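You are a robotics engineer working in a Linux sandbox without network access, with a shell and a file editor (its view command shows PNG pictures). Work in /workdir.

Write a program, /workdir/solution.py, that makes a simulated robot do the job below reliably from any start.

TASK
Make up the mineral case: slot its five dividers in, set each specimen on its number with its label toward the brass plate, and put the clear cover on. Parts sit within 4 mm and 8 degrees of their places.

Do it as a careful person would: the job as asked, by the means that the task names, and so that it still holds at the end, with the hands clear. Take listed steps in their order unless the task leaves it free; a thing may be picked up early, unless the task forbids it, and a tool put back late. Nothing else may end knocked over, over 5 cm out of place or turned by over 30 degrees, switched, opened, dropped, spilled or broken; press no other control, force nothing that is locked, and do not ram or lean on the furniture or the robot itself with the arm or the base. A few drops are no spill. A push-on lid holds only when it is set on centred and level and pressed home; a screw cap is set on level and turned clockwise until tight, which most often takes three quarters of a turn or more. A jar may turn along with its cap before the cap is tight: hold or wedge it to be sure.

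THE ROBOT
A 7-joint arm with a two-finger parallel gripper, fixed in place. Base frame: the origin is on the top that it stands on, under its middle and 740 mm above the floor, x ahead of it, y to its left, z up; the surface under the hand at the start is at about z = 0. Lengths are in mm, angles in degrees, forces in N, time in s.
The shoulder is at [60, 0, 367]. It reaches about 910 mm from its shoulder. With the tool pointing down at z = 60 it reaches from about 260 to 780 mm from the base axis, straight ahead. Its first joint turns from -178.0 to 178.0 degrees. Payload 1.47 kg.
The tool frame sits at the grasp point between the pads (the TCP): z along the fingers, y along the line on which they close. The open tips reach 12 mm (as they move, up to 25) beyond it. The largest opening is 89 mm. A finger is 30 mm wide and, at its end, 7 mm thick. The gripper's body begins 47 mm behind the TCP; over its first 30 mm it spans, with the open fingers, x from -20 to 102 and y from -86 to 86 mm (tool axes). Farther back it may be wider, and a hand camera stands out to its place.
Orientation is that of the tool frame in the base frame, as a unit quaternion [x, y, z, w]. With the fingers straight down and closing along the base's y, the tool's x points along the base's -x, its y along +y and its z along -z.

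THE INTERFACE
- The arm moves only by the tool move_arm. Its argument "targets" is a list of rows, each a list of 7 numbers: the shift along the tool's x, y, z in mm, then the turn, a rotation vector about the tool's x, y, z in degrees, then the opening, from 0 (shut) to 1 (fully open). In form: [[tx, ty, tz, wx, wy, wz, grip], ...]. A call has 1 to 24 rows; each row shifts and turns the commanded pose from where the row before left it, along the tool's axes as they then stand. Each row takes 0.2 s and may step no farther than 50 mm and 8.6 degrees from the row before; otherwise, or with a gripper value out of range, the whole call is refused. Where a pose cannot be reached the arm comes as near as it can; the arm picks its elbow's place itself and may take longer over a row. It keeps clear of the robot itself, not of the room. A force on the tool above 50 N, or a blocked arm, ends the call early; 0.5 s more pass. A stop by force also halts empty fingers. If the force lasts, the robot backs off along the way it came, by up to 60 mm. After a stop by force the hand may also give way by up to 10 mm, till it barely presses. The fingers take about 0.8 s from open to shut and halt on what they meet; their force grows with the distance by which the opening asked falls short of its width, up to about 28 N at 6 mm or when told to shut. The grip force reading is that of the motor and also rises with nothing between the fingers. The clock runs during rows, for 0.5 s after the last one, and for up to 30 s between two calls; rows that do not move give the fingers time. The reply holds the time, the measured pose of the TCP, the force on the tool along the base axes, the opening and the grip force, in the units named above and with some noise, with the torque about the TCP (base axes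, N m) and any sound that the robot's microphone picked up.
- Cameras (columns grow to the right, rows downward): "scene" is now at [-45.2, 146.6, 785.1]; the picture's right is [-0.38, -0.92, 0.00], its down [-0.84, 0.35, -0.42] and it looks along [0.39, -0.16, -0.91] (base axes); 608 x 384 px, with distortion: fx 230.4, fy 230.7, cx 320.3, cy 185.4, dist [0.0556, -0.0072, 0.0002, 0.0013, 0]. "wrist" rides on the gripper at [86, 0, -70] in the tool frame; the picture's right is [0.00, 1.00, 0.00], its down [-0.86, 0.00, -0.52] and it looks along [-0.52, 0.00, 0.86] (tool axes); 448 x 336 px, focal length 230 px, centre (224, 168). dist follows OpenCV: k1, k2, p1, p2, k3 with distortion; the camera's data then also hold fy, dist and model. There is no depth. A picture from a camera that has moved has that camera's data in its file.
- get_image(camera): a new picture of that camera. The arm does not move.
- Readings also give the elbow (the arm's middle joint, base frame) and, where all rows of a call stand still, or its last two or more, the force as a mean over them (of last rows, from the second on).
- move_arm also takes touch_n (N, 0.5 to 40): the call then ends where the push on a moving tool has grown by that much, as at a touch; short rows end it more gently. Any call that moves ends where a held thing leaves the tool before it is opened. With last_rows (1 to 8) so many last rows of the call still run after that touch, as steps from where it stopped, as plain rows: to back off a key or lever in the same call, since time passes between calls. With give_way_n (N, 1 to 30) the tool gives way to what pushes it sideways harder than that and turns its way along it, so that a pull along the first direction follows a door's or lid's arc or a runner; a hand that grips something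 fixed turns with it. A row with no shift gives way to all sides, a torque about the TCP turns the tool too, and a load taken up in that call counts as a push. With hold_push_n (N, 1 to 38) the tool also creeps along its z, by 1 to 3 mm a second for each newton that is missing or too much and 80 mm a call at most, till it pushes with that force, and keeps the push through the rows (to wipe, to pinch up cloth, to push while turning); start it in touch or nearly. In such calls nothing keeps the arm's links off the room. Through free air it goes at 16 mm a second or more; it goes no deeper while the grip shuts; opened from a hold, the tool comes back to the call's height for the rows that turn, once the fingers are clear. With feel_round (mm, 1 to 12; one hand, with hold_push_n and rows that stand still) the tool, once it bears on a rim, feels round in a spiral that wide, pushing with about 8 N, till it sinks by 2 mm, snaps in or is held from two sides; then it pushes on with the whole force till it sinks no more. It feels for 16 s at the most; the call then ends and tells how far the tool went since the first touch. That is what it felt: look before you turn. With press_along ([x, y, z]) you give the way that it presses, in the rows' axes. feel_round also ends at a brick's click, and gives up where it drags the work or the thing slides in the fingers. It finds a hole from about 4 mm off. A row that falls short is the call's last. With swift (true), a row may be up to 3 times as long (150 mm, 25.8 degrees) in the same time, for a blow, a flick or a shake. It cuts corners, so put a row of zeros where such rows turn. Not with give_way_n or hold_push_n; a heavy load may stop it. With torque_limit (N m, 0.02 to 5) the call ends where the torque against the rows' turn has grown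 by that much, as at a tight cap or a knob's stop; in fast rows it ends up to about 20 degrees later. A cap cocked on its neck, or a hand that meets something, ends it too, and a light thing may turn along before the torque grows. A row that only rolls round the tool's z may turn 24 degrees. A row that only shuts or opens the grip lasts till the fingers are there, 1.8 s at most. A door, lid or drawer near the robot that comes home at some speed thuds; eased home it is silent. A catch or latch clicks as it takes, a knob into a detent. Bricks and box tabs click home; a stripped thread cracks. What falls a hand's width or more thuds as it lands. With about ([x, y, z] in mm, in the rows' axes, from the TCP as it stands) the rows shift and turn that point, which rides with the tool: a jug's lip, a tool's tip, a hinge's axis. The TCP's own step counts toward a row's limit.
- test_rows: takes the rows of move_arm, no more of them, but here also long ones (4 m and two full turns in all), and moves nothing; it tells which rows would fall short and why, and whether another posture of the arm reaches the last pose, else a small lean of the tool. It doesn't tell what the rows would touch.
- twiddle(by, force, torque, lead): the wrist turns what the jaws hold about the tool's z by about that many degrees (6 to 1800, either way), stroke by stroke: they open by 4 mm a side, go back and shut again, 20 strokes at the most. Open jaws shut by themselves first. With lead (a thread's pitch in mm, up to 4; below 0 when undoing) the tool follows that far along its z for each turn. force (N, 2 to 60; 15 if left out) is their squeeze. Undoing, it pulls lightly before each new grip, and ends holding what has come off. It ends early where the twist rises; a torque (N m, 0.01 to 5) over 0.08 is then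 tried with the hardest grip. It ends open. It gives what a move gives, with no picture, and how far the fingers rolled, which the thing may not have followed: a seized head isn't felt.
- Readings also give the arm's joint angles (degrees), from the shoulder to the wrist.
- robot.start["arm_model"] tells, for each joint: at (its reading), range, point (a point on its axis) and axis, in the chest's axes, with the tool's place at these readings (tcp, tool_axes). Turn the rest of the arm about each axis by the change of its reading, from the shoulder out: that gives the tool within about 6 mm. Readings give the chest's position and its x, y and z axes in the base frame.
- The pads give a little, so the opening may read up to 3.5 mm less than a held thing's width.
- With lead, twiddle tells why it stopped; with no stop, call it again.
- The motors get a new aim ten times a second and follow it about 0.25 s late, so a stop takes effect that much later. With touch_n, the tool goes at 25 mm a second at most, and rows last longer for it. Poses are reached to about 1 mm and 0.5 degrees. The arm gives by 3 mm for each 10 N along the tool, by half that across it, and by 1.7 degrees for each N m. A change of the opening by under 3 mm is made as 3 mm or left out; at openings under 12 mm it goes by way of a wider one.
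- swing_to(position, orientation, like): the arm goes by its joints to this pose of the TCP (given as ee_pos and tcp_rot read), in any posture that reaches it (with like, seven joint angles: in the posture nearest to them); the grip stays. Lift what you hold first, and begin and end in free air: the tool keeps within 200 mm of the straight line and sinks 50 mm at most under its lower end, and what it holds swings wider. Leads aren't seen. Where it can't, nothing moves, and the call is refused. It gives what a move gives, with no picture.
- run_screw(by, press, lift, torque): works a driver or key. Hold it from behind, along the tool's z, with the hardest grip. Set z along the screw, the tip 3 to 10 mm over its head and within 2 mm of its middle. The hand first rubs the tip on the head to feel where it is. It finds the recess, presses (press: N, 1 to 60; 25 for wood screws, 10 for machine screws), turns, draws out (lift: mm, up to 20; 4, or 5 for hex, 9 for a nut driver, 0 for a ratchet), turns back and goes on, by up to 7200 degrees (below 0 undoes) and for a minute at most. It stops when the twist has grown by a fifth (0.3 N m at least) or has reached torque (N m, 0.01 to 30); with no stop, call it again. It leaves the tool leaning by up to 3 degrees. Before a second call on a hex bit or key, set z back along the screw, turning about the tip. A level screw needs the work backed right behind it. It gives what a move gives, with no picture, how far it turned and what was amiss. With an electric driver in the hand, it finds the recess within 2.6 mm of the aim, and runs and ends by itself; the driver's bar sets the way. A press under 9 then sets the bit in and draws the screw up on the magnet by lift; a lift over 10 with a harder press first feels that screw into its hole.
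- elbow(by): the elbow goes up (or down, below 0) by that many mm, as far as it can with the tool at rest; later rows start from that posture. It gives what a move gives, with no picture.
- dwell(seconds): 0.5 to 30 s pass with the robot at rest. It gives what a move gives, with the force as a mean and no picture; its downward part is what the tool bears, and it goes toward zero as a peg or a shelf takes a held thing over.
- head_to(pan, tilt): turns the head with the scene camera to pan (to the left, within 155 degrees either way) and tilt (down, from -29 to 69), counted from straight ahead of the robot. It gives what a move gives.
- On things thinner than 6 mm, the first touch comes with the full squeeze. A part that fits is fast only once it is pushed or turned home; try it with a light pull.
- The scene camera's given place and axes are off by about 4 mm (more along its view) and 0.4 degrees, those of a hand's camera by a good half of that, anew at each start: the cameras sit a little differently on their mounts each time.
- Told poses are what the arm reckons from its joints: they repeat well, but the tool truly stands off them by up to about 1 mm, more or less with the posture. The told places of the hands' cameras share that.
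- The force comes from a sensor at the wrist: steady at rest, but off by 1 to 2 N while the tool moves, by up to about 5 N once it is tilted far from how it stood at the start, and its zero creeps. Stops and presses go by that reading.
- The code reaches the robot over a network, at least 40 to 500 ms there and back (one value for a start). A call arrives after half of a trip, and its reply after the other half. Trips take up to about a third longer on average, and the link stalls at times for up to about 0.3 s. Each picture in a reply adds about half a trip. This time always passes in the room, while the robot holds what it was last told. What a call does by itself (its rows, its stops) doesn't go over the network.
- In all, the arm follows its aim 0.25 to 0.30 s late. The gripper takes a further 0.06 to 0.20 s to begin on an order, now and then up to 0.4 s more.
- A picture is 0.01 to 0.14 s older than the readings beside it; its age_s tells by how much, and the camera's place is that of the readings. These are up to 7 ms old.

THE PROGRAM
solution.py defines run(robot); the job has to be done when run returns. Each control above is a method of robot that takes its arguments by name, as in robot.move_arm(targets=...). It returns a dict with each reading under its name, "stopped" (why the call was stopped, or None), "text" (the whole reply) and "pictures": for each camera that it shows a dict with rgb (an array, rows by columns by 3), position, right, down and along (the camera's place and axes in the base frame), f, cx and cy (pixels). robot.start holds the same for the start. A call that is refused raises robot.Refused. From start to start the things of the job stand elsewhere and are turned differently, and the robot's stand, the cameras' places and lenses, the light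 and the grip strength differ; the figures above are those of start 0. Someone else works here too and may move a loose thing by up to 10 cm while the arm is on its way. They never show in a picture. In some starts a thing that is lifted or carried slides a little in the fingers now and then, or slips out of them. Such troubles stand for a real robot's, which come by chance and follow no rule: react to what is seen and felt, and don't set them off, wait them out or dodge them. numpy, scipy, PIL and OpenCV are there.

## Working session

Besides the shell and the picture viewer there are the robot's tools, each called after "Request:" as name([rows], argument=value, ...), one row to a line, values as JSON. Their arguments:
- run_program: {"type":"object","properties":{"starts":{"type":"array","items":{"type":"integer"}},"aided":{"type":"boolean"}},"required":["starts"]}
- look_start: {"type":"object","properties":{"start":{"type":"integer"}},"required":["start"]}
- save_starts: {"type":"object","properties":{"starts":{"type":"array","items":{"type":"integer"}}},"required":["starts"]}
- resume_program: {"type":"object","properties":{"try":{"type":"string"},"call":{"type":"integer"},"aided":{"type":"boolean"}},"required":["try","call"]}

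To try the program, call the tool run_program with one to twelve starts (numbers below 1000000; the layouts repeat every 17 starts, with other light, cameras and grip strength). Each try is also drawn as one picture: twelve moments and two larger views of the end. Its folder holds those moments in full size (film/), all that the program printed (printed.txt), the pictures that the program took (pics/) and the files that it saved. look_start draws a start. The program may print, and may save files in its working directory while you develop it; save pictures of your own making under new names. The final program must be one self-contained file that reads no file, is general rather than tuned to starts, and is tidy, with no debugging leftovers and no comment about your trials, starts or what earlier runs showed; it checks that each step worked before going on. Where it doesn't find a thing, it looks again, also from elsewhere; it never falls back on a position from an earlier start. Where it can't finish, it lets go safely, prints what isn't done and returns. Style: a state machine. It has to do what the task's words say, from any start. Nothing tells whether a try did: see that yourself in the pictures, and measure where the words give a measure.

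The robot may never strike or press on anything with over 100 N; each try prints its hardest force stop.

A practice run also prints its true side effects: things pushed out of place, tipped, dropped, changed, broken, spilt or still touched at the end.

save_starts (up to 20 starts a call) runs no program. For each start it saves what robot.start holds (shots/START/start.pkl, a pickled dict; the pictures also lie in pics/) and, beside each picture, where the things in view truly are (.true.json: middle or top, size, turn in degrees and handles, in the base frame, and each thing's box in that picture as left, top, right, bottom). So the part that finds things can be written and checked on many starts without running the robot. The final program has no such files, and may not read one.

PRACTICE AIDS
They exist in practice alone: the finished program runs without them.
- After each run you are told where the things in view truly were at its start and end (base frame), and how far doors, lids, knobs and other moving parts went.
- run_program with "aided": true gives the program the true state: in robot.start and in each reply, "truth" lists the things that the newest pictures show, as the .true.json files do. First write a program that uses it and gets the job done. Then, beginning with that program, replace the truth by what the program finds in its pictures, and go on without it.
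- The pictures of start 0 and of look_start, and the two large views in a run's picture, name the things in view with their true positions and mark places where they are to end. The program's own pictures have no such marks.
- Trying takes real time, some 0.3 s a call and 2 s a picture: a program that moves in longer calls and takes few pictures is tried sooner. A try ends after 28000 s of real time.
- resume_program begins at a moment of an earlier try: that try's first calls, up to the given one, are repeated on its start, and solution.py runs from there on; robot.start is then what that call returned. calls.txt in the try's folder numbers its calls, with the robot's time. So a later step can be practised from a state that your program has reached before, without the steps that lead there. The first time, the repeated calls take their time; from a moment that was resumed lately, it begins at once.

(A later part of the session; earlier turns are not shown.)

```bash
cd /workdir && cat src/c_see.py src/d_fit.py src/e_parts.py
```

```text
# ---------------------------------------------------------------- pictures

# What the fingers hide in the hand camera's picture: boxes of x, y (from the pad's face) and z (from the tip).
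FINGER_BOXES = (((-16, -1, -14), (16, 8, 1)), ((-16, -1, -50), (16, 15, -11)), ((-18, -9, -75), (18, 24, -45)),
                ((-12, 0, -85), (12, 55, -55)))


def corners(low, high):
    return np.array([(x, y, z) for x in (low[0], high[0]) for y in (low[1], high[1]) for z in (low[2], high[2])], float)


class Picture:
    """A camera's picture with its pose; gap is the opening of the fingers in a hand camera's picture."""

    def __init__(self, data, mount=np.eye(4), gap=None):
        self.data, self.gap = data, gap
        right, along = unit(np.asarray(data['right'], float)), unit(np.asarray(data['along'], float))
        axes = Rotation.from_matrix(np.stack([right, data['down'], along], 1)).as_matrix()
        self.told = pose(axes, data['position'])
        self.mount = mount
        self.rgb = np.asarray(data['rgb'], np.float32)
        self.log = np.log(self.rgb + 6)
        self.free = np.ones(self.rgb.shape[:2], np.uint8)
        if gap is not None:
            for side in (1, -1):
                for low, high in FINGER_BOXES:
                    box = (corners(low, high) + (0, gap / 2, tip_reach(gap))) * (1, side, 1)
                    outline = self.pixels(apply(inv(CAMERA_IN_TOOL @ mount), box))
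                    cv2.fillConvexPoly(self.free, cv2.convexHull(np.int32(np.round(outline))), 0)
            self.free = cv2.erode(self.free, np.ones((5, 5), np.uint8))

    @property
    def camera(self):
        return self.told @ self.mount

    @property
    def eye(self):
        return self.camera[:3, 3]

    def pixels(self, local):
        """Pixel coordinates of points in the camera's own axes."""
        data = self.data
        depth = np.maximum(local[..., 2], 1.0)
        x, y = local[..., 0] / depth, local[..., 1] / depth
        if 'dist' in data:
            k1, k2, p1, p2, k3 = data['dist']
            r2 = np.minimum(x * x + y * y, 4)
            gain = 1 + r2 * (k1 + r2 * (k2 + r2 * k3))
            x, y = x * gain + 2 * p1 * x * y + p2 * (r2 + 2 * x * x), y * gain + p1 * (r2 + 2 * y * y) + 2 * p2 * x * y
        return np.stack([data['cx'] + data['f'] * x, data['cy'] + data.get('fy', data['f']) * y], -1) - 0.5

    def project(self, points):
        return self.pixels(apply(inv(self.camera), points))

    def sample(self, image, uv, border=cv2.BORDER_REPLICATE, method=cv2.INTER_LINEAR):
        flat = np.clip(uv.reshape(-1, uv.shape[-2], 2), -1e4, 1e4).astype(np.float32)
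        out = cv2.remap(image, flat[..., 0], flat[..., 1], method, borderMode=border)
        return out.reshape(uv.shape[:-1] + image.shape[2:])

    def shows(self, uv):
        return self.sample(self.free, uv, cv2.BORDER_CONSTANT) > 0

    def covers(self, points, room):
        """Which points are in plain view."""
        ahead = (points - self.eye) @ self.camera[:3, 2] > 30
        return ahead & self.shows(self.project(points)) & ~room.hidden(self.eye, points)

    def flatten(self, grid, room=None):
        """The logarithms of the colours at a grid of points, and which of the points are in view."""
        uv = self.project(grid)
        seen = self.shows(uv)
        if room is not None:
            seen &= ~room.hidden(self.eye, grid)
        return self.sample(self.log, uv), seen


def plane_grid(T, width, height, step):
    """Points in a pose's xy plane: columns run along its x, rows along its y."""
    x = (np.arange(int(width / step) | 1) - (int(width / step) | 1) // 2) * step
    y = (np.arange(int(height / step) | 1) - (int(height / step) | 1) // 2) * step
    return apply(T, np.stack(np.meshgrid(x, y, [0.0]), -1)[:, :, 0])


def oblong(x0, y0, x1, y1):
    return [(x0, y0), (x1, y0), (x1, y1), (x0, y1)]


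def circle(radius, count=12):
    return radius / np.cos(np.pi / count) * rot(2, np.arange(count) * 360 / count)[:, :2, 0]


def sides_of(outline, inside_higher=True):
    """The sides of an outline, each with the higher values to its left."""
    sides = list(zip(outline, np.roll(outline, -1, 0)))
    return sides if inside_higher else [side[::-1] for side in sides]


def slopes(channel, seen, blur, strong):
    """The direction in which a channel rises, of length near 1 at clear edges, as an image of x and y."""
    smooth = cv2.GaussianBlur(channel, (0, 0), blur)
    g = np.stack([cv2.Sobel(smooth, cv2.CV_32F, 1, 0), cv2.Sobel(smooth, cv2.CV_32F, 0, 1)], -1) / 8
    inner = cv2.erode(seen.astype(np.uint8), np.ones((5, 5), np.uint8))
    return g / np.sqrt((g ** 2).sum(-1, keepdims=True) + strong ** 2) * inner[..., None], inner


def outline_scores(slope, sides, yaw, step):
    """At every place, how well the channel rises to the left of these sides, turned by yaw (1 at best)."""
    turn = rot(2, yaw)[:2, :2]
    half = int(np.abs(np.reshape(sides, (-1, 2)) @ turn.T).max() / step) + 2
    kernel, count = np.zeros((2 * half + 1, 2 * half + 1, 2), np.float32), 0
    for a, b in np.array(sides, float):
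        n = int(np.linalg.norm(b - a) / step) + 1
        points = np.rint((a + (b - a) * (np.arange(n)[:, None] + 0.5) / n) @ turn.T / step).astype(int) + half
        np.add.at(kernel, (points[:, 1], points[:, 0]), turn @ unit(np.array([a[1] - b[1], b[0] - a[0]])))
        count += n
    return sum(cv2.filter2D(slope[..., k], -1, kernel[..., k] / count, borderType=cv2.BORDER_CONSTANT) for k in (0, 1))


def peaks(slope, sides, yaws, grid, least, spacing):
    """The places on a grid where an outline matches, best first: (score, pose)."""
    step = np.linalg.norm(grid[0, 1] - grid[0, 0])
    heading = np.degrees(np.arctan2(*(grid[0, 1] - grid[0, 0])[1::-1]))
    best, turn = np.full(grid.shape[:2], -1, np.float32), np.zeros(grid.shape[:2])
    for yaw in yaws:
        score = outline_scores(slope, sides, yaw, step)
        turn[score > best] = yaw
        best = np.maximum(best, score)
    tops = np.argwhere((best > least) & (best == ndimage.maximum_filter(best, 2 * int(spacing / step) + 1)))
    found = [(best[tuple(at)], upright(*grid[tuple(at)], heading + turn[tuple(at)])) for at in tops]
    return sorted(found, key=lambda peak: -peak[0])


# ---------------------------------------------------------------- fitting edge models to pictures

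BRIGHTER, DARKER, EITHER, UNSEEN = 1, -1, 0, 2     # how a thing or its top face stands out at an edge


def prism_edges(outline, bottom, top, silhouette, rim, corner=UNSEEN, foot=None):
    """Edges of an upright prism as (start, end, left face, right face, look as an outline, look between faces)."""
    edges, count = [], len(outline)
    points = np.c_[outline, np.zeros(count)]
    for k in range(count):
        a, b, c = points[k], points[(k + 1) % count], points[(k + 2) % count]
        side, following = unit(np.cross(b - a, UP)), unit(np.cross(c - b, UP))
        edges.append((a + top * UP, b + top * UP, UP, side, silhouette, rim))
        edges.append((a + bottom * UP, b + bottom * UP, side, -UP, silhouette if foot is None else foot, UNSEEN))
        edges.append((b + bottom * UP, b + top * UP, side, following, silhouette, corner))
    return edges


def patch_edges(outline, height, look):
    """Edges of a flat, level patch."""
    points = np.c_[outline, np.full(len(outline), height)]
    return [(a, b, UP, UP, UNSEEN, look) for a, b in zip(points, np.roll(points, -1, 0))]


class Shape:
    """A thing's edges, cut into short pieces, and the solid boxes (low, high) that can hide them."""

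    def __init__(self, edges, solids=(), piece=7.0, scale=1.0, contrast=0.07):
        self.contrast, rows = contrast, []
        for number, (a, b, *rest) in enumerate(edges):
            a, b = scale * np.asarray(a, float), scale * np.asarray(b, float)
            count = max(1, round(np.linalg.norm(b - a) / piece))
            rows += [(a + (b - a) * (k + 0.5) / count, (b - a) / count / 2, *rest, number) for k in range(count)]
        self.middle, self.half, self.left, self.right, self.outline, self.inner, self.edge = map(np.array, zip(*rows))
        self.solids = [scale * np.array(solid, float) for solid in solids]


def edge_evidence(shape, T, picture, pivot, spread, hiders):
    """Looks across every visible piece for steps in colour.

    Gives the pieces' numbers, their motion in pixels per unit of the pose, and the steps' places and strengths.
    """
    eye = apply(inv(T), picture.eye)
    sight = unit(eye - shape.middle)
    left, right = (sight * shape.left).sum(1), (sight * shape.right).sum(1)
    look = np.where((left > 0) & (right > 0), shape.inner, shape.outline)
    sign = np.where(left > 0, look, -look)
    middle, half = apply(T, shape.middle), shape.half @ T[:3, :3].T
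    visible = (np.maximum(left, right) > 0.03) & (look != UNSEEN)
    visible &= (middle - picture.eye) @ picture.camera[:3, 2] > 30
    lifted = middle + 0.6 * unit(picture.eye - middle)
    for box in [Box(T, *solid) for solid in shape.solids] + list(hiders):
        visible &= ~box.hides(picture.eye, lifted)
    centre = picture.project(middle)
    along = (picture.project(middle + half) - picture.project(middle - half)) / 2
    visible &= np.linalg.norm(along, axis=1) > 0.7
    visible &= picture.shows(centre[:, None] + along[:, None] * np.array([-0.8, 0.8])[:, None]).all(1)
    index = np.flatnonzero(visible)
    if not len(index):
        return index, np.zeros((0, 6)), np.zeros((0, 5)), np.zeros((0, 5))
    middle, centre, along, sign = middle[index], centre[index], along[index], sign[index]
    across = unit(along[:, ::-1] * (1, -1))
    axes = pivot[:3, :3].T[:, None]
    motion = np.concatenate([axes + 0 * middle, np.radians(1) * np.cross(axes, middle - pivot[:3, 3])])
    J = ((picture.project(middle + 0.1 * motion) - centre) * across).sum(-1).T / 0.1
    reach = np.clip(2.2 * np.linalg.norm(J * spread, axis=1).max(), 0, 36) + 4
    offsets = np.arange(-np.ceil(reach), np.ceil(reach) + 0.1, 0.5)
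    uv = (centre[:, None, None] + along[:, None, None] * np.linspace(-0.9, 0.9, 11)[:, None, None]
          + across[:, None, None] * offsets[:, None])
    profile = picture.sample(picture.rgb, uv, method=cv2.INTER_CUBIC).mean(1)
    slope = ndimage.gaussian_filter1d(profile, 1.2, axis=1, order=1, mode='nearest') * 2
    step = np.where(sign[:, None] == EITHER, np.sqrt((slope ** 2).mean(2)), sign[:, None] * slope.mean(2))
    contrast = step / (ndimage.gaussian_filter1d(profile.mean(2), 3, axis=1, mode='nearest') + 25)
    before, here, after = step[:, :-2], step[:, 1:-1], step[:, 2:]
    peak = (here > before) & (here >= after) & picture.shows(uv[:, 5, 1:-1])
    strength = np.where(peak, np.maximum(contrast[:, 1:-1], 0), 0)
    strength = strength ** 1.5 / (strength ** 1.5 + shape.contrast ** 1.5)
    place = offsets[1:-1] + 0.25 * (before - after) / np.minimum(before - 2 * here + after, -1e-6)
    best = np.argsort(-strength, axis=1)[:, :5]
    return index, J, np.take_along_axis(place, best, 1) * peak.any(), np.take_along_axis(strength, best, 1)


class Fit:
    """The pose at which a shape's edges agree best with pictures, near a guess.

    spread gives the guess's doubt along and about the pivot's axes. quality is the share of the visible
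    edges that were found, count the number of visible pieces, doubt what is left of the spread.
    """

    def __init__(self, shape, guess, pictures, spread, pivot=None, hiders=()):
        pivot = guess if pivot is None else pivot
        spread = np.maximum(np.asarray(spread, float), 1e-3)
        self.T, self.quality, self.count, self.move, self.doubt = guess, 0.0, 0, np.zeros(6), spread
        for starts, window in ((self.scattered, spread), (self.along_axes, spread), (None, np.minimum(spread, 0.6))):
            frame = pivot @ from_vector(self.move)
            found = [edge_evidence(shape, self.T, picture, frame, window, hiders) for picture in pictures]
            self.pieces, self.J, self.place, self.strength = (np.concatenate(part) for part in zip(*found))
            if len(self.J) < 4:
                return
            moves, blur = starts(spread) if starts else (np.zeros((1, 6)), 0.8)
            for width in np.geomspace(blur, 0.55, 6):
                agree = self.agreement(moves, width)
                share = agree / (agree.sum(-1, keepdims=True) + 0.12) / (0.6 * width + 0.1) ** 2
                normal = np.einsum('cp,pi,pj->cij', share.sum(-1), self.J, self.J) + np.diag(spread ** -2)
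                pull = (share * self.place).sum(-1) @ self.J - self.move / spread ** 2
                moves = np.linalg.solve(normal, pull[..., None])[..., 0]
            agree = self.agreement(moves, 0.75).max(-1)
            best = np.argmax(agree.sum(-1) - 0.1 * (((self.move + moves) / spread) ** 2).sum(1))
            self.move = self.move + moves[best]
            self.T = pivot @ from_vector(self.move) @ inv(pivot) @ guess
        self.agree = agree[best]
        self.quality, self.count = self.agree.mean(), len(self.J)
        self.doubt = np.sqrt(np.diag(np.linalg.inv(normal[best])))

    def agreement(self, moves, width):
        return self.strength * np.exp(-0.5 * ((self.place - (moves @ self.J.T)[..., None]) / width) ** 2)

    def most_promising(self, moves, blur):
        offsets = np.arange(-45, 45.1, 0.25)
        table = (self.strength[:, None] * np.exp(-0.5 * ((self.place[:, None] - offsets[:, None]) / blur) ** 2)).max(-1)
        column = np.clip(np.rint((moves @ self.J.T + 45) * 4).astype(int), 0, len(offsets) - 1)
        score = table[np.arange(len(self.J)), column].sum(1)
        return np.vstack([np.zeros(6), moves[np.argsort(-score)[:24]]]), blur

    def scattered(self, spread):
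        """Starting moves picked from random ones, and how far off they may still be in pixels."""
        reach = np.sqrt(((self.J * spread) ** 2).mean(0))
        blur = np.clip((np.prod(np.maximum(reach, 1)) / 40) ** (1 / max((reach > 1).sum(), 1)), 1.0, 3.5)
        return self.most_promising(np.random.default_rng(1).normal(size=(2000, 6)) * spread, blur)

    def along_axes(self, spread):
        """Starting moves along each axis alone, which find the few edges that fix it."""
        reach = np.abs(self.J * spread).max(0)
        moves = [np.eye(6)[k] * (step * spread[k] - self.move[k]) for k in np.flatnonzero(reach > 0.5)
                 for step in np.linspace(-2.5, 2.5, int(min(reach[k], 14) * 3) + 2)]
        return np.array([np.zeros(6)] + moves), 1.0


# ---------------------------------------------------------------- the parts (each frame lies under the part's middle)

PITCH, FLOOR, WALL_TOP = 48.0, 6.0, 19.0
WELL, WALLS, PLINTH = (-118.3, -46.4, 118.3, 46.4), (-127.8, -55.8, 127.8, 55.8), (-136.2, -76.2, 136.2, 64.2)
WALL_CHAMFER, BRASS_PLATE = 2.8, (-50.0, -73.8, 50.0, -61.6)
DIGITS = np.array([(-96.08, 22.56), (-48.27, 23.16), (0.73, 23.81), (48.84, 23.38), (95.40, 23.98),
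                   (-96.72, -24.09), (-47.92, -20.81), (-0.40, -23.91), (47.85, -23.55), (96.55, -24.51)])
DIVIDER_HEIGHT, DIVIDER_HALF = 18.0, 1.5
HALF_LENGTH = {'short': 49.7, 'long': 121.7}
BASE_HALF, BASE_HEIGHT, BASE_SIDE, CRYSTAL_Y = 21.0, 12.0, 11.0, 5.0
LABEL, LABEL_Y = (-20.0, -20.0, 20.0, -10.0), -15.0
COVER, COVER_TOP, KNOB_RADIUS, KNOB_TOP = (-131.5, -59.5, 131.5, 59.5), 43.5, 10.7, 66.0

# Each mineral's name, the colour of its crystal against the label's paper (log of red/green, green/blue and
# brightness) and the ink on its label in three bands from left to right.
MINERALS = (
    ('talc', (-0.03, 0.03, -0.1), '13686410000374137522574585443246545530'
     '00385111111485115866852583101385000100' '14695111124697432699522584111267434530'),
    ('gypsum', (0.06, 0.12, -0.1), '13321002333202321321123332233322333320'
     '02552036325425843764555565662567988961' '02442013433234344555545543442345633641'),
    ('calcite', (0.33, 0.5, -0.3), '02331002333231133443223332331231243320'
     '02473048312268874951277123771671495320' '13442014544226632542235553454564464320'),
    ('fluorite', (0.19, -0.55, -0.5), '01221121123332333223332312222122123210'
     '36861386468326747985379967656365266420' '02431244445324435545554555434444333320'),
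    ('apatite', (-0.79, 0.0, -0.6), '03441023113332112422422411321331244331'
     '15564016887478565788724833831761496420' '15531012673266564477446755644664465431'),
    ('feldspar', (0.26, 0.03, -0.2), '01221121123333333343233333222322332221'
     '27762386479657845877977879877998797851' '02321244455555645777667767765564455531'),
    ('quartz', (0.04, 0.03, -0.5), '01200001478312332121122221221121122220'
     '04731037636879458588885887951473267420' '24783126757667237438952786874685446851'),
    ('topaz', (0.11, 0.74, -0.35), '14555200026412565553463113532365675431'
     '26666200038526831277796575786851256310' '15665201468755765664586575368521356851'),
    ('corundum', (0.77, -0.16, -0.8), '01100111111111111111111122211121111110'
     '37841543474467777755788887458846899983' '13310233222323333323444344443422343231'),
    ('diamond', (-0.08, 0.03, -1.0), '02211210122212221122222212211212222210'
     '03646562264577668758988884377868874650' '12312331144433335434434434433422343310'),
)

# Each crystal's height, the height up to which its sides stand upright, and the ways to pinch it:
# the turn of the closing line from the specimen's y, the width there, and how much less steady that grip is.
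CRYSTALS = (
    (37, 20, ((0, 23.5, 0.5), (90, 26, 0.5))),
    (37, 26, ((0, 14.5, 0),)),
    (34, 26, ((0, 20.5, 0),)),
    (34, 26, ((0, 22, 0), (90, 22, 0))),
    (37, 26, ((90, 21, 0), (30, 21, 0.3), (150, 21, 0.3))),
    (37, 26, ((0, 19, 0), (90, 24, 0))),
    (39, 23, ((90, 18, 0), (30, 18, 0.3), (150, 18, 0.3))),
    (38, 23, ((0, 17.5, 0), (90, 22, 2))),
    (36, 23, ((90, 21.5, 0), (30, 21.5, 0.3), (150, 21.5, 0.3))),
    (34, 19, ((0, 23, 0.5), (90, 28, 0.5))),
)


def slab(outline, bottom, top):
    return (*outline[:2], bottom), (*outline[2:], top)


def wall_slabs(inset=0.0):
    (x0, y0, x1, y1), (left, front, right, back) = WALLS, WELL
    walls = np.array([(x0, y0, x1, front), (x0, back, x1, y1), (x0, y0, left, y1), (right, y0, x1, y1)])
    return [slab(wall, FLOOR, WALL_TOP - 2 * inset) for wall in walls + inset * np.array([1, 1, -1, -1])]


def make_shapes(scale):
    """The edge models of all kinds of part."""
    h, behind = BASE_HALF, LABEL[3] + 1
    label = patch_edges(oblong(*LABEL), BASE_HEIGHT, BRIGHTER)
    base = prism_edges([(-h, -h), (h, -h), (h, behind), (h, h), (-h, h), (-h, behind)], 0, BASE_SIDE, DARKER, BRIGHTER)
    clear_of_label = [edge for edge in base if min(edge[0][2], edge[1][2]) == 0 or max(edge[0][1], edge[1][1]) > behind]
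    shapes = {'specimen': Shape(clear_of_label + label, [slab((-10, -4, 10, 14), BASE_HEIGHT, 34)], 6, scale, 0.05)}
    shapes['label'] = Shape(label, shapes['specimen'].solids, 5, scale)
    t, top = DIVIDER_HALF + 0.08, DIVIDER_HEIGHT - 0.2
    for kind, half in HALF_LENGTH.items():
        edges = prism_edges(oblong(-half, -t, half, t), 0, top, EITHER, BRIGHTER)
        if kind == 'short':
            edges += patch_edges(oblong(-2.6, -t, 2.6, t), top, DARKER)[1::2]
        shapes[kind] = Shape(edges, (), 9, scale)
    knob = [edge for k, edge in enumerate(prism_edges(circle(KNOB_RADIUS), COVER_TOP, KNOB_TOP, EITHER, EITHER)) if k % 3 == 0]
    shapes['cover'] = Shape(patch_edges(oblong(*COVER), COVER_TOP, EITHER) + knob, (), 14, scale, contrast=0.025)
    shapes['case'] = case_shape(scale)
    return shapes


def case_shape(scale, digits=(), dividers=(), veiled=False):
    """The case's edge model, with outlines of digits on its floor and the tops of the dividers that are in."""
    edges = prism_edges(oblong(*PLINTH), 0, FLOOR - 0.5, EITHER, UNSEEN)
    edges += prism_edges(oblong(*WELL)[::-1], FLOOR, WALL_TOP - WALL_CHAMFER, DARKER, UNSEEN)
    edges += patch_edges(oblong(*BRASS_PLATE), FLOOR + 0.4, EITHER)
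    for outline in digits:
        edges += patch_edges(outline, FLOOR, DARKER)
    solids = wall_slabs(1.2)
    for part in dividers:
        x, y, _ = apply(seat_in_case(part.kind, part.number, 1.0), corners(*part.slabs()[0])).T
        outline = x.min(), y.min(), x.max(), y.max()
        edges += patch_edges(oblong(*outline), FLOOR + DIVIDER_HEIGHT, BRIGHTER)[part.kind == 'short'::2]
        solids.append(slab(outline, FLOOR, FLOOR + DIVIDER_HEIGHT))
    return Shape(edges, solids, 9, scale, contrast=0.03 if veiled else 0.07)


class Part:
    """A loose part: where it stands, where it belongs (its seat's number) and how far it has got."""

    def __init__(self, kind, T):
        self.kind, self.T = kind, T
        self.number = 0 if kind in ('long', 'cover') else None
        self.pictures = []      # close views of it where it stands now
        self.seated = False
        self.failures = 0
        self.shunned = []

    def __str__(self):
        if self.kind == 'specimen':
            return 'a specimen' if self.number is None else f'specimen {self.number + 1} ({MINERALS[self.number][0]})'
        return 'the cover' if self.kind == 'cover' else f'a {self.kind} divider'

    def slabs(self):
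        """The part's bulk as boxes (low, high) in its own frame; the first is the one that it stands on."""
        if self.kind == 'specimen':
            top = 39 if self.number is None else CRYSTALS[self.number][0]
            return [slab((-BASE_HALF, -BASE_HALF, BASE_HALF, BASE_HALF), 0, BASE_HEIGHT),
                    slab((-13.5, CRYSTAL_Y - 11, 13.5, CRYSTAL_Y + 11), BASE_HEIGHT, top)]
        if self.kind == 'cover':
            return [slab(COVER, 0, COVER_TOP), slab((-11, -11, 11, 11), COVER_TOP, KNOB_TOP)]
        half = HALF_LENGTH[self.kind]
        return [slab((-half, -DIVIDER_HALF, half, DIVIDER_HALF), 0, DIVIDER_HEIGHT)]

    def boxes(self, T=None):
        return [Box(self.T if T is None else T, *bulk) for bulk in self.slabs()]

    def underside(self):
        """Points along the rim of the part's underside, in its own frame."""
        low, high = self.slabs()[0]
        sides = sides_of(np.array(oblong(*low[:2], *high[:2])))
        points = np.vstack([np.linspace(a, b, int(np.linalg.norm(b - a) / 22) + 1, endpoint=False) for a, b in sides])
        return np.c_[points, np.zeros(len(points))]


def seat_in_case(kind, number, scale):
    """Where a part belongs, in the case's frame."""
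    if kind == 'short':
        return upright((number - 1.5) * PITCH * scale, 0, FLOOR, 90)
    if kind == 'specimen':
        return upright((number % 5 - 2) * PITCH * scale, (0.5 - number // 5) * PITCH * scale, FLOOR)
    return upright(0, 0, FLOOR)
```

```bash
cd /workdir && cat src/f_find.py src/g_plan.py
```

```text
# ---------------------------------------------------------------- finding things

MAT = (-450, -170, 450, 170)


def find_bench(pictures):
    """The bench's frame from the outline of its mat, which is bluer than the wood around it: (score, pose)."""
    step = 8.0
    grid = plane_grid(upright(300, 0, -4), 1700, 2100, step)
    total, count = 0, 0
    for picture in pictures:
        colour, seen = picture.flatten(grid)
        seen &= ~PLATE.hides(picture.eye, grid)
        slope, inner = slopes(colour[..., 2] - colour[..., 0], seen, 1.0, 0.04)
        total, count = total + slope, count + inner
    slope = (total / np.maximum(count, 1)[..., None]).astype(np.float32)
    sides = sides_of(oblong(*MAT))
    sides[2:3] = [((450, 170), (210, 170)), ((-210, 170), (-450, 170))]

    def best_at(yaw):
        robot = -grid @ rot(2, yaw)
        allowed = (np.abs(robot[..., 0]) < WALL_SIDE - 80) & (robot[..., 1] < -150) & (robot[..., 1] > BENCH_FRONT - 80)
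        score = np.where(allowed, outline_scores(slope, sides, yaw, step), -1)
        at = np.unravel_index(np.argmax(score), score.shape)
        return score[at], yaw, at

    _, yaw, _ = max(map(best_at, np.arange(-180, 180, 2.5)))
    score, yaw, at = max(map(best_at, yaw + np.arange(-2, 2.1, 0.5)))
    return score, upright(*grid[at], yaw)


def leaflet_middle(room, pictures):
    """How far along the bench the leaflet stands, by where its pale paper begins and ends."""
    step, band, width = 4, 7, 100
    grid = plane_grid(room.bench @ upright(0, LEAFLET_FOOT, 0) @ pose(rot(0, LEAFLET_SLOPE)) @ pose(p=(0, 60, 0)), 800, 70, step)
    total, count = 0, 0
    for picture in pictures:
        colour, seen = picture.flatten(grid)
        pale, seen = np.percentile(colour.min(-1), 65, axis=0), seen.mean(0) > 0.7
        seen = ndimage.minimum_filter1d(seen, 2 * band + 1)
        rise = ndimage.correlate1d(pale, np.r_[-np.ones(band), 0, np.ones(band)] / band, mode='nearest')
        total, count = total + np.clip(rise, -0.8, 0.8) * seen, count + seen
    rise = total / np.maximum(count, 1)
    score = ndimage.maximum_filter1d(rise, 7)[:-width] + ndimage.maximum_filter1d(-rise, 7)[width:]
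    return (np.argmax(ndimage.gaussian_filter1d(score, 2)) - len(score) // 2) * step


def fit_room(room, pictures):
    """Sets the bench and the leaflet by their edges in pictures; returns the quality of the bench's fit."""
    mat = Shape(patch_edges(oblong(*MAT), 0, EITHER), (), 25)
    bench = Fit(mat, room.bench, pictures, (12, 12, 0, 0, 0, 1.5), hiders=(PLATE, COLUMN, room.leaflet))
    room.bench, fits = bench.T, []
    foot = room.bench @ upright(leaflet_middle(room, pictures), LEAFLET_FOOT, 0)
    for width in range(380, 421, 8):
        rise = LEAFLET_RATIO * width * rot(0, LEAFLET_SLOPE)[:, 1]
        left, right = np.array([(-width / 2, 0, 0), (width / 2, 0, 0)])
        board = Shape([(a, b, UP, UP, UNSEEN, BRIGHTER) for a, b in
                       ((left + 0.6 * rise, left), (left, right), (right, right + 0.6 * rise))], (), 20, contrast=0.12)
        for yaw in (-4, 0, 4):
            fit = Fit(board, foot @ upright(0, 0, 0, yaw), pictures, (8, 10, 0, 0, 0, 1.5))
            fits.append((fit.quality, width, fit.T))
    _, width, foot = max(fits, key=lambda fit: fit[0])
    log('leaflet', _, width, (inv(room.bench) @ foot)[:2, 3], yaw_of(inv(room.bench) @ foot), leaflet_middle(room, pictures))
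    room.set_leaflet(foot, width + 6)
    return bench.quality


def bench_grid(room, picture, height, step, reach):
    """A level grid over the part of the bench within reach of the spot that a picture looks at."""
    sight = picture.camera[:3, :3] @ (0, -0.1, 1)
    spot = picture.eye + sight * (room.table - picture.eye[2]) / min(sight[2], -0.3)
    u, v, _ = apply(inv(room.bench), spot)
    low = np.maximum((u - reach, v - reach), (-WALL_SIDE - 20, BENCH_FRONT - 20))
    high = np.maximum(np.minimum((u + reach, v + reach), (WALL_SIDE + 20, WALL_BACK + 20)), low + 100)
    return plane_grid(room.bench @ upright(*(low + high) / 2, height), *(high - low), step)


def candidates(kind, room, picture):
    """Rough poses at which a picture may show a part of a kind, best first: (score, pose)."""
    distance = picture.eye[2] - room.table
    height = {'case': FLOOR, 'specimen': BASE_HEIGHT, 'cover': KNOB_TOP}.get(kind, DIVIDER_HEIGHT)
    step = np.clip(distance / 300, 1.0, 1.5) * (2 if kind == 'case' else 1)
    grid = bench_grid(room, picture, height, step, distance + 30)
    colour, seen = picture.flatten(grid, room)
    seen &= room.on_bench(grid, -15)
    light = colour.mean(2)
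    if kind == 'case':
        sides = sides_of(oblong(*PLINTH), False) + sides_of(oblong(*WELL))
        found = peaks(slopes(light, seen, 1.3, 0.03)[0], sides, range(0, 360, 3), grid, 0.15, 60)
    elif kind == 'specimen':
        h = BASE_HALF
        sides = sides_of(oblong(*LABEL)) + [((h, -8), (h, h))[::-1], ((h, h), (-h, h))[::-1], ((-h, h), (-h, -8))[::-1]]
        sides += [((19, -10), (-19, -10))]
        found = peaks(slopes(light, seen, 1.0, 0.1)[0], sides, range(0, 360, 10), grid, 0.25, 14)
    elif kind == 'cover':
        yellow = (colour[..., 0] + colour[..., 1]) / 2 - colour[..., 2]
        found = peaks(slopes(yellow, seen, 1.0, 0.08)[0], sides_of(circle(KNOB_RADIUS)), [0], grid, 0.4, 14)
    else:
        half, t = HALF_LENGTH[kind], 2.0
        sides = sides_of(oblong(-half, -t, half, t))
        for end in (-half - 18, half + 3):
            sides += sides_of(oblong(end, -t, end + 15, t), False)[::2]
        warm = light + 0.5 * (colour[..., 0] - colour[..., 2])
        found = peaks(slopes(warm, seen, 0.8, 0.05)[0], sides, np.arange(0, 180, 140 / half), grid, 0.25, 8)
    return [(score, raised(T, -height)) for score, T in found]


def digit_spots(picture, case):
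    """Where the centres of the digits on the case's floor lie in a picture: {index: pixel}."""
    step = 0.4
    grid = plane_grid(raised(case, FLOOR), 260, 116, step)
    uv = picture.project(grid)
    light = picture.sample(picture.rgb.mean(2), uv)
    paper = cv2.morphologyEx(cv2.GaussianBlur(light, (0, 0), 2), cv2.MORPH_CLOSE,
                             cv2.getStructuringElement(cv2.MORPH_ELLIPSE, (35, 35)))
    ink = 1 - light / (paper + 1)
    unseen = ~picture.shows(uv) | PLATE.hides(picture.eye, grid)
    _, labels, stats, centres = cv2.connectedComponentsWithStats(((ink > 0.3) | unseen).astype(np.uint8))
    places, area = (centres - (np.array(ink.shape[::-1]) - 1) / 2) * step, stats[:, 4] * step ** 2
    digit_like = (area > 40) & (area < 420) & (stats[:, 2:4].max(1) * step < 36)
    spots = {}
    for index, place in enumerate(DIGITS):
        blobs = np.flatnonzero(digit_like & (np.abs(places - place).max(1) < 15))
        if 1 <= len(blobs) <= (2 if index == 9 else 1) and area[blobs].sum() > 110:
            mask = cv2.dilate(np.isin(labels, blobs).astype(np.uint8), np.ones((7, 7))) > 0
            weight = np.clip((ink / np.percentile(ink[mask], 85) - 0.15) / 0.85, 0, 1) * mask
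            centre = (grid * weight[..., None]).sum((0, 1)) / weight.sum()
            if not unseen[mask].any() and np.linalg.norm(apply(inv(case), centre)[:2] - place) < 9:
                spots[index] = picture.project(centre)
    return spots


def digit_outlines(pictures, case, scale):
    """The outlines of the digits on the case's floor, with the ink to their left."""
    step = 0.25
    grid = plane_grid(raised(case, FLOOR), 224 * scale, 80 * scale, step * scale)
    inks = []
    for picture in pictures:
        uv = picture.project(grid)
        light = picture.sample(picture.rgb.mean(2), uv, method=cv2.INTER_CUBIC)
        paper = cv2.morphologyEx(cv2.GaussianBlur(light, (0, 0), 3), cv2.MORPH_CLOSE, np.ones((45, 45)))
        inks.append(np.ma.array(1 - light / (paper + 1), mask=~picture.shows(uv) | PLATE.hides(picture.eye, grid)))
    ink = np.ma.median(np.ma.stack(inks), axis=0).filled(0)
    contours, _ = cv2.findContours(np.uint8(ink > 0.47 * np.percentile(ink, 97)), cv2.RETR_LIST, cv2.CHAIN_APPROX_NONE)
    return [(cv2.approxPolyDP(contour, 1.4, True)[::-1, 0] - (np.array(ink.shape[::-1]) - 1) / 2) * step
            for contour in contours if 20 < cv2.contourArea(contour) * step ** 2 < 700]


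def calibrate(pictures, case, table=None):
    """The camera's true seat on the hand, the case's pose and its scale from the digits in several pictures.

    table is the table's height if that has been felt. Gives (mount, case, scale, typical miss in pixels).
    """
    views = [(picture, digit_spots(picture, case)) for picture in pictures]
    views = [(picture, list(spots), np.array(list(spots.values()))) for picture, spots in views if len(spots) >= 5]
    if len(views) < 2:
        return None
    digits = np.c_[DIGITS, np.full(10, FLOOR)]
    doubt = np.r_[2.5, 2.5, 4, 0.25, 0.25, 0.25, 20, 20, 8, 5, 0.03, np.tile([0.3] * 3 + [0.03] * 3, len(views))]

    def misses(x):
        points = apply(case @ upright(*x[6:10]), digits * (1 + x[10]))
        return np.concatenate([picture.pixels(apply(inv(picture.told @ from_vector(x[:6]) @ from_vector(own)),
                                                    points[index])) - spots
                               for (picture, index, spots), own in zip(views, x[11:].reshape(-1, 6))]).ravel()

    def residuals(x):
        felt = 0 if table is None else (case[2, 3] + x[8] - table) / 0.3
        return np.r_[misses(x) / 0.08, x / doubt, felt]

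    x = least_squares(residuals, np.zeros(len(doubt)), loss='soft_l1', x_scale=doubt).x
    return from_vector(x[:6]), case @ upright(*x[6:10]), 1 + x[10], np.median(np.abs(misses(x)))


def likeness(picture, T, scale):
    """How like each mineral the specimen at a pose looks, by its label's text and its crystal's colour."""
    grid = plane_grid(T @ pose(p=(0, LABEL_Y * scale, BASE_HEIGHT * scale)), 37.6 * scale, 7.2 * scale, 0.25 * scale)
    uv = picture.project(grid)
    crystal = Box(T, *slab((-11, -4, 11, 14), BASE_HEIGHT, 34))
    seen = picture.shows(uv) & ~crystal.hides(picture.eye, grid) & ~PLATE.hides(picture.eye, grid)
    if seen.mean() < 0.6:
        return np.zeros(len(MINERALS))
    label = picture.sample(picture.rgb, uv)
    light = cv2.GaussianBlur(label.mean(2), (0, 0), 1.5)
    lit = cv2.GaussianBlur(cv2.morphologyEx(light, cv2.MORPH_CLOSE, np.ones((29, 17))), (0, 0), 4)
    ink, weight = (cv2.resize(np.float32(image), (38, 3), interpolation=cv2.INTER_AREA) for image in (-light / (lit + 4), seen))
    prints = np.concatenate([ink[None], np.array([list(text) for _, _, text in MINERALS], float).reshape(-1, 3, 38)])
    weight = (weight > 0.9) + 1e-6
    trend = ndimage.gaussian_filter1d(prints * weight, 5, mode='nearest') / ndimage.gaussian_filter1d(weight, 5, mode='nearest')
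    prints = unit(((prints - trend) * weight).reshape(len(prints), -1) + 1e-9)
    body = picture.sample(picture.rgb, picture.project(plane_grid(T @ pose(p=(0, CRYSTAL_Y, 30)), 10, 8, 1)))
    red, green, blue = np.log((np.median(body.reshape(-1, 3), 0) + 4) / (np.percentile(label[seen], 80, axis=0) + 4))
    off = (np.array([red - green, green - blue, (red + green + blue) / 3]) - [tint for _, tint, _ in MINERALS]) / (0.12, 0.12, 0.5)
    return prints[1:] @ prints[0] * seen.mean() ** 0.5 - 0.06 * np.minimum(np.linalg.norm(off, axis=1), 5)


def clear_best(scores):
    """The number (from 0) of the mineral that these likenesses name; None if in doubt."""
    second, best = np.sort(scores)[-2:]
    return int(np.argmax(scores)) if best > 0.42 and best - second > 0.17 else None


def ends_sharply(pictures, kind, T, scale):
    """Whether a divider's bright top runs its whole length and no farther, as far as that can be seen."""
    half = HALF_LENGTH[kind] * scale
    stretches = [(a, a + 0.4 * half) for a in half * np.array([-0.95, -0.5, 0.1, 0.55])]
    stretches += [(-half - 14, -half - 3), (half + 3, half + 14)]
    for picture in pictures:
        grid = np.array([[[(x, y, DIVIDER_HEIGHT * scale) for x in np.linspace(*stretch, 9)] for y in (-4, 0, 4)]
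                         for stretch in stretches])
        colour, seen = picture.flatten(apply(T, grid))
        warm = np.median(colour.mean(-1) + 0.5 * (colour[..., 0] - colour[..., 2]), axis=-1)
        ridge, seen = warm[:, 1] - np.maximum(warm[:, 0], warm[:, 2]), seen.all((1, 2))
        if seen[:4].any():
            typical = np.median(ridge[:4][seen[:4]])
            if (ridge[:4][seen[:4]] < 0.2 * typical).any() or (ridge[4:][seen[4:]] > 0.6 * typical).any():
                return False
    return True


# ---------------------------------------------------------------- choosing views and grips

FINGER_HALF = 15.0
CARRY_HEIGHT = 58.0     # of a carried part's underside above the table
STAND_OFF = 55.0        # how far the hand waits behind a grip, with the part in view


def viewpoints(room, target, distance, gap, leans, yaws, near):
    """Postures from which the hand camera sees a point from this distance, easiest first: (cost, angles)."""
    sight = CAMERA_IN_TOOL[:3, :3] @ unit(np.array([0, -0.1, 1]))
    around = target + 28 * np.array([(1, 0, 0), (-1, 0, 0), (0, 1, 0), (0, -1, 0)])
    found = []
    for rank, lean in enumerate(leans):
        for yaw in yaws:
            R = tool_down(yaw, lean)
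            eye = target - distance * R @ sight
            T = pose(R, eye - R @ CAMERA_IN_TOOL[:3, 3])
            if room.clearance_at(T, gap, 12) > 6 and not room.hidden(eye, around).any():
                best = room.posture([T], near)
                if best is not None:
                    found.append((best[0] + 0.6 * rank, best[1]))
    return sorted(found, key=lambda view: view[0])


def loosened(width):
    """The opening that lets go of a thing of this width."""
    return max(width + 6, 12.5)


class Grip:
    """A way to hold a part: the tool's pose in the part's frame, the width pinched, and a cost.

    The fingers' lowest corner is at the height given, and their ends pass through the upright line at place;
    they should do so below firm. early is how far above its seat the part is let go, to spare the dividers.
    """

    def __init__(self, place, yaw, lean, lowest, width, cost, firm=np.inf, early=0.0):
        R = tool_down(yaw, lean)
        from_corner = FINGER_HALF if width < 5 else max(6.0, FINGER_HALF - abs(lean) / 4)
        crossing = np.array([*place, lowest + from_corner * abs(R[2, 0])])
        tip = crossing + np.sign(lean) * (FINGER_HALF - from_corner) * R[:, 0]
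        self.T = pose(R, tip - tip_reach(width) * R[:, 2])
        self.width, self.lean, self.early = width, lean, early
        self.opening, self.release = width + (11 if width < 5 else 14), loosened(width)
        self.cost = cost + ((lean - 3) / 17) ** 2 + 2 * max(0, crossing[2] - firm)
        self.name = (place, yaw, lean, lowest)


def grips(part, rough=False):
    """The ways to hold a part, best first; rough adds some that will do to fetch a specimen from a tight spot."""
    leans = (0, 10, -10, 20, -20, 30, -30, 40, -40, 50, -50, 60, -60)
    if part.kind == 'specimen':
        _, firm, pinches = CRYSTALS[part.number]
        low, high = BASE_HEIGHT + 3, DIVIDER_HEIGHT + 1.7
        ways = [((0, CRYSTAL_Y), yaw + turn, lean, lowest, width, cost + extra, firm, early)
                for yaw, width, cost in pinches for turn in (0, 180) for lean in leans
                for lowest, early, extra in ((low, 0, 0), (high, 0, 0.5), (high - 3, 3, 1.2), (low, high - low, 2.2))]
        if rough:
            ways += [((0, 0), yaw + askew, lean, 2.5, 2 * BASE_HALF + abs(askew) / 3, 1 + abs(askew) / 2)
                     for yaw in range(0, 360, 90) for askew in (0, 12, -12) for lean in leans + (45, 55, 65)]
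            ways += [((0, CRYSTAL_Y), yaw + turn, lean, low, width + 2, cost + 6, firm)
                     for yaw, width, cost in pinches for turn in (15, -15, 165, 195) for lean in leans + (55,)]
    elif part.kind == 'cover':
        ways = [((0, 0), yaw, lean, COVER_TOP + 3, 2 * KNOB_RADIUS, 0.3 * (yaw % 90 > 0))
                for yaw in range(0, 360, 30) for lean in leans[:9]]
    else:
        places = (0, 12, -12, 24, -24) if part.kind == 'short' else (0, PITCH, -PITCH, 2 * PITCH, -2 * PITCH)
        ways = [((x, 0), yaw, lean, lowest, 2 * DIVIDER_HALF, 3 * (x / places[3]) ** 2 + extra)
                for x in places for yaw in (0, 180) for lean in leans[:9]
                for lowest, extra in ((8, abs(lean) / 12), (3.5, 1.0)) if lowest < 5 or abs(lean) < 25]
    return sorted((Grip(*way) for way in ways), key=lambda grip: grip.cost)


def backed(T, distance):
    return T @ pose(p=(0, 0, -distance))


def all_clear(room, poses, gap, margin, ignore=(), load=None):
    """Whether the hand can go straight through these poses."""
    way = [between(A, B, share) for A, B in zip(poses, poses[1:]) for share in (0, 0.15, 0.4, 0.7)] + poses[-1:]
    way = np.array(way)
    return room.hand_clearance(way[:, :3, :3], way[:, :3, 3], gap, margin, ignore, load).min() > 0


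class Reach:
    """The hand's way to a grip or a seat and out again: its poses and the arm's posture at the first."""

    def __init__(self, poses, cost, q):
        self.poses, self.cost, self.q = poses, cost, q


def reach_to_take(room, part, at, grip, near):
    """How to come to a part that stands at a pose, and lift it; None if that can't be done."""
    T = at @ grip.T
    before = backed(T, STAND_OFF)
    if not all_clear(room, [before, T], grip.opening, 1.5, (part,)):
        return None
    load = apply(inv(grip.T), part.underside())
    rise = room.table + CARRY_HEIGHT - at[2, 3]
    slanted = [[raised(T, up), backed(raised(T, up), back)] for up in (14, 5) for back in (45, 90)]
    for lift in [[raised(T, rise)]] + slanted:
        if all_clear(room, [T] + lift, grip.width, 1.5, (part,)) and all_clear(room, lift, grip.width, 4, (part,), load):
            best = room.posture([before, T] + lift, near)
            if best is not None:
                return Reach([before, T] + lift, best[0] + len(lift) - 1, best[1])
    return None


def reach_to_set(room, part, at, hold, grip, near):
    """How to lower a part, held with the tool at hold in its frame, to a pose; None if that can't be done."""
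    at = raised(at, grip.early)
    T = at @ hold
    for height in (CARRY_HEIGHT, CARRY_HEIGHT - 14):
        above = raised(T, room.table + height + 6 * (part.kind == 'cover') - at[2, 3])
        if (all_clear(room, [above, T], grip.release, 0.3, (part,))
                and all_clear(room, [above], grip.width, 6, (part,), apply(inv(hold), part.underside()))):
            best = room.posture([above, T], near)
            if best is not None:
                return Reach([above, T], *best)
    return None


def can_carry(room, part, grip, take, put):
    """Whether the part can be kept upright on the way, which is in doubt where the forearm has to roll far."""
    lifted = follow(take.q, take.poses[-1])[0][0]
    load = apply(inv(grip.T), part.underside())
    return abs(lifted[4] - put.q[4]) < 90 or room.route(lifted, put.q, grip.width, load, spreads=(60,)) is not None


def turned_seats(part, seat):
    """The poses in which a part fits its seat: all but the specimens go in either way round."""
    return [seat] if part.kind == 'specimen' else [seat, seat @ upright(0, 0, 0, 180)]


class Plan:
    def __init__(self, cost, grip, take, goal, final):
        self.cost, self.grip, self.take, self.goal, self.final = cost, grip, take, goal, final


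def direct_plan(room, part, at, seat, near):
    """The easiest single grip that brings a part from a pose to its seat, or None."""
    best = None
    for grip in grips(part):
        if best is not None and grip.cost + 1 > best.cost:
            break
        if at is part.T and grip.name in part.shunned:
            continue
        take = reach_to_take(room, part, at, grip, near)
        for goal in turned_seats(part, seat) if take else ():
            put = reach_to_set(room, part, goal, grip.T, grip, take.q)
            if put is None or (best is not None and grip.cost + take.cost + put.cost >= best.cost):
                continue
            if can_carry(room, part, grip, take, put):
                best = Plan(grip.cost + take.cost + put.cost, grip, take, goal, True)
    return best


def free_spots(room, part, near):
    """Places on the bench with room to set a part down and take it again, nearest to a pose first."""
    grid = plane_grid(room.bench, 1100, 700, 30).reshape(-1, 3)
    size = np.linalg.norm(part.slabs()[0][1][:2])
    radius = np.linalg.norm(grid[:, :2] - SHOULDER[:2], axis=1)
    spare = np.full(len(grid), np.inf)
    for box in [boxes[0] for name, boxes in room.things.items() if name is not part] + room.pegs:
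        spare = np.minimum(spare, box.distance(grid))
    good = room.on_bench(grid, 100) & (radius > 300) & (radius < 600) & (spare > min(size, 70) + 28)
    cost = np.linalg.norm(grid - near[:3, 3], axis=1) + 2 * np.abs(radius - 430) - 3 * np.minimum(spare, size + 60)
    spots = []
    for spot in grid[good][np.argsort(cost[good])]:
        if all(np.linalg.norm(spot - other) > 70 for other in spots):
            spots.append(spot)
    return spots


def resting_poses(room, part, hold, grip, near_pose, near):
    """Free poses on the bench at which a held part can be set down."""
    for spot in free_spots(room, part, near_pose)[:5]:
        found = []
        for yaw in range(0, 360, 30):
            at = upright(*spot, yaw)
            if room.things_distance(apply(at, part.underside()) + 14 * UP, (part,)).min() > 13:
                put = reach_to_set(room, part, at, hold, grip, near)
                if put is not None:
                    found.append((put.cost, yaw, at))
        yield from (at for *_, at in sorted(found, key=lambda rest: rest[:2])[:3])


def make_plan(room, part, seat, near):
    """A plan that brings a part to its seat, or else to a spot from which a second grip does; or None."""
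    direct = direct_plan(room, part, part.T, seat, near)
    if direct is not None and direct.cost < 14:
        return direct
    takes = []
    for grip in grips(part, rough=True):
        if takes and grip.cost > min(take[0] for take in takes):
            break
        take = None if grip.name in part.shunned else reach_to_take(room, part, part.T, grip, near)
        if take is not None:
            takes.append((grip.cost + take.cost, grip, take))
    if takes:
        cost, grip, take = min(takes, key=lambda option: option[0])
        for at, _ in zip(resting_poses(room, part, grip.T, grip, part.T, take.q), range(4)):
            second = direct_plan(room, part, at, seat, near)
            if second is not None and (direct is None or second.cost + 5 < direct.cost):
                return Plan(cost + second.cost, grip, take, at, False)
    return direct


def head_room(room, case):
    """How far the cover stays from the robot's plate, the walls and the leaflet as it comes down on the case."""
    rim = apply(case, Part('cover', None).underside())
    return min(room.fixed_distance(rim + FLOOR * UP).min(), stand_distance(rim * (1, 1, 0) + PLATE.T[2, 3] * UP).min())


def plan_to_shift(room, case, origin, contents, near):
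    """A plan that slides the case, pinched at a wall, to where it has more head room; or None.

    The case stays within a short way of origin; contents are the parts that are in it.
    """
    own = ('case', *contents)
    others = room.pegs + [boxes[0] for name, boxes in room.things.items() if name not in own]
    plinth = plane_grid(room.things['case'][0].T, *2 * room.things['case'][0].half[:2] + 3, 4)
    options = []
    for length in range(12, 40, 3):
        for offset in length * rot(2, np.arange(0, 360, 20))[:, :, 0]:
            goal = shifted(case, offset)
            spare = min(box.distance(plinth + offset).min() for box in others)
            if spare > 1 and apart(goal, origin) < 40 and head_room(room, goal) > max(head_room(room, case), 0) + 6:
                options.append((length / 3 - min(head_room(room, goal), 25) - min(spare, 20) / 2, goal))
    ways = [((x, side * (WALLS[3] + WELL[3]) / 2), yaw, abs(x) / 30)
            for x in (0, -PITCH, PITCH) for side in (1, -1) for yaw in (0, 180)]
    holds = [Grip(place, yaw, lean, FLOOR + 3, WALLS[3] - WELL[3], cost) for place, yaw, cost in ways
             for lean in (0, 10, -10, 20, -20)]
    for _, goal in sorted(options, key=lambda option: option[0])[:3]:
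        plans = []
        for grip in holds:
            poses = [backed(case @ grip.T, STAND_OFF), case @ grip.T, goal @ grip.T, raised(goal @ grip.T, STAND_OFF)]
            if all_clear(room, poses[:2], grip.opening, 1.5, ('case',)) and all_clear(room, poses[1:], grip.opening, 1.5, own):
                best = room.posture(poses, near)
                plans += [Plan(grip.cost + best[0], grip, Reach(poses, *best), goal, False)] if best else []
        if plans:
            return min(plans, key=lambda plan: plan.cost)
    return None
```

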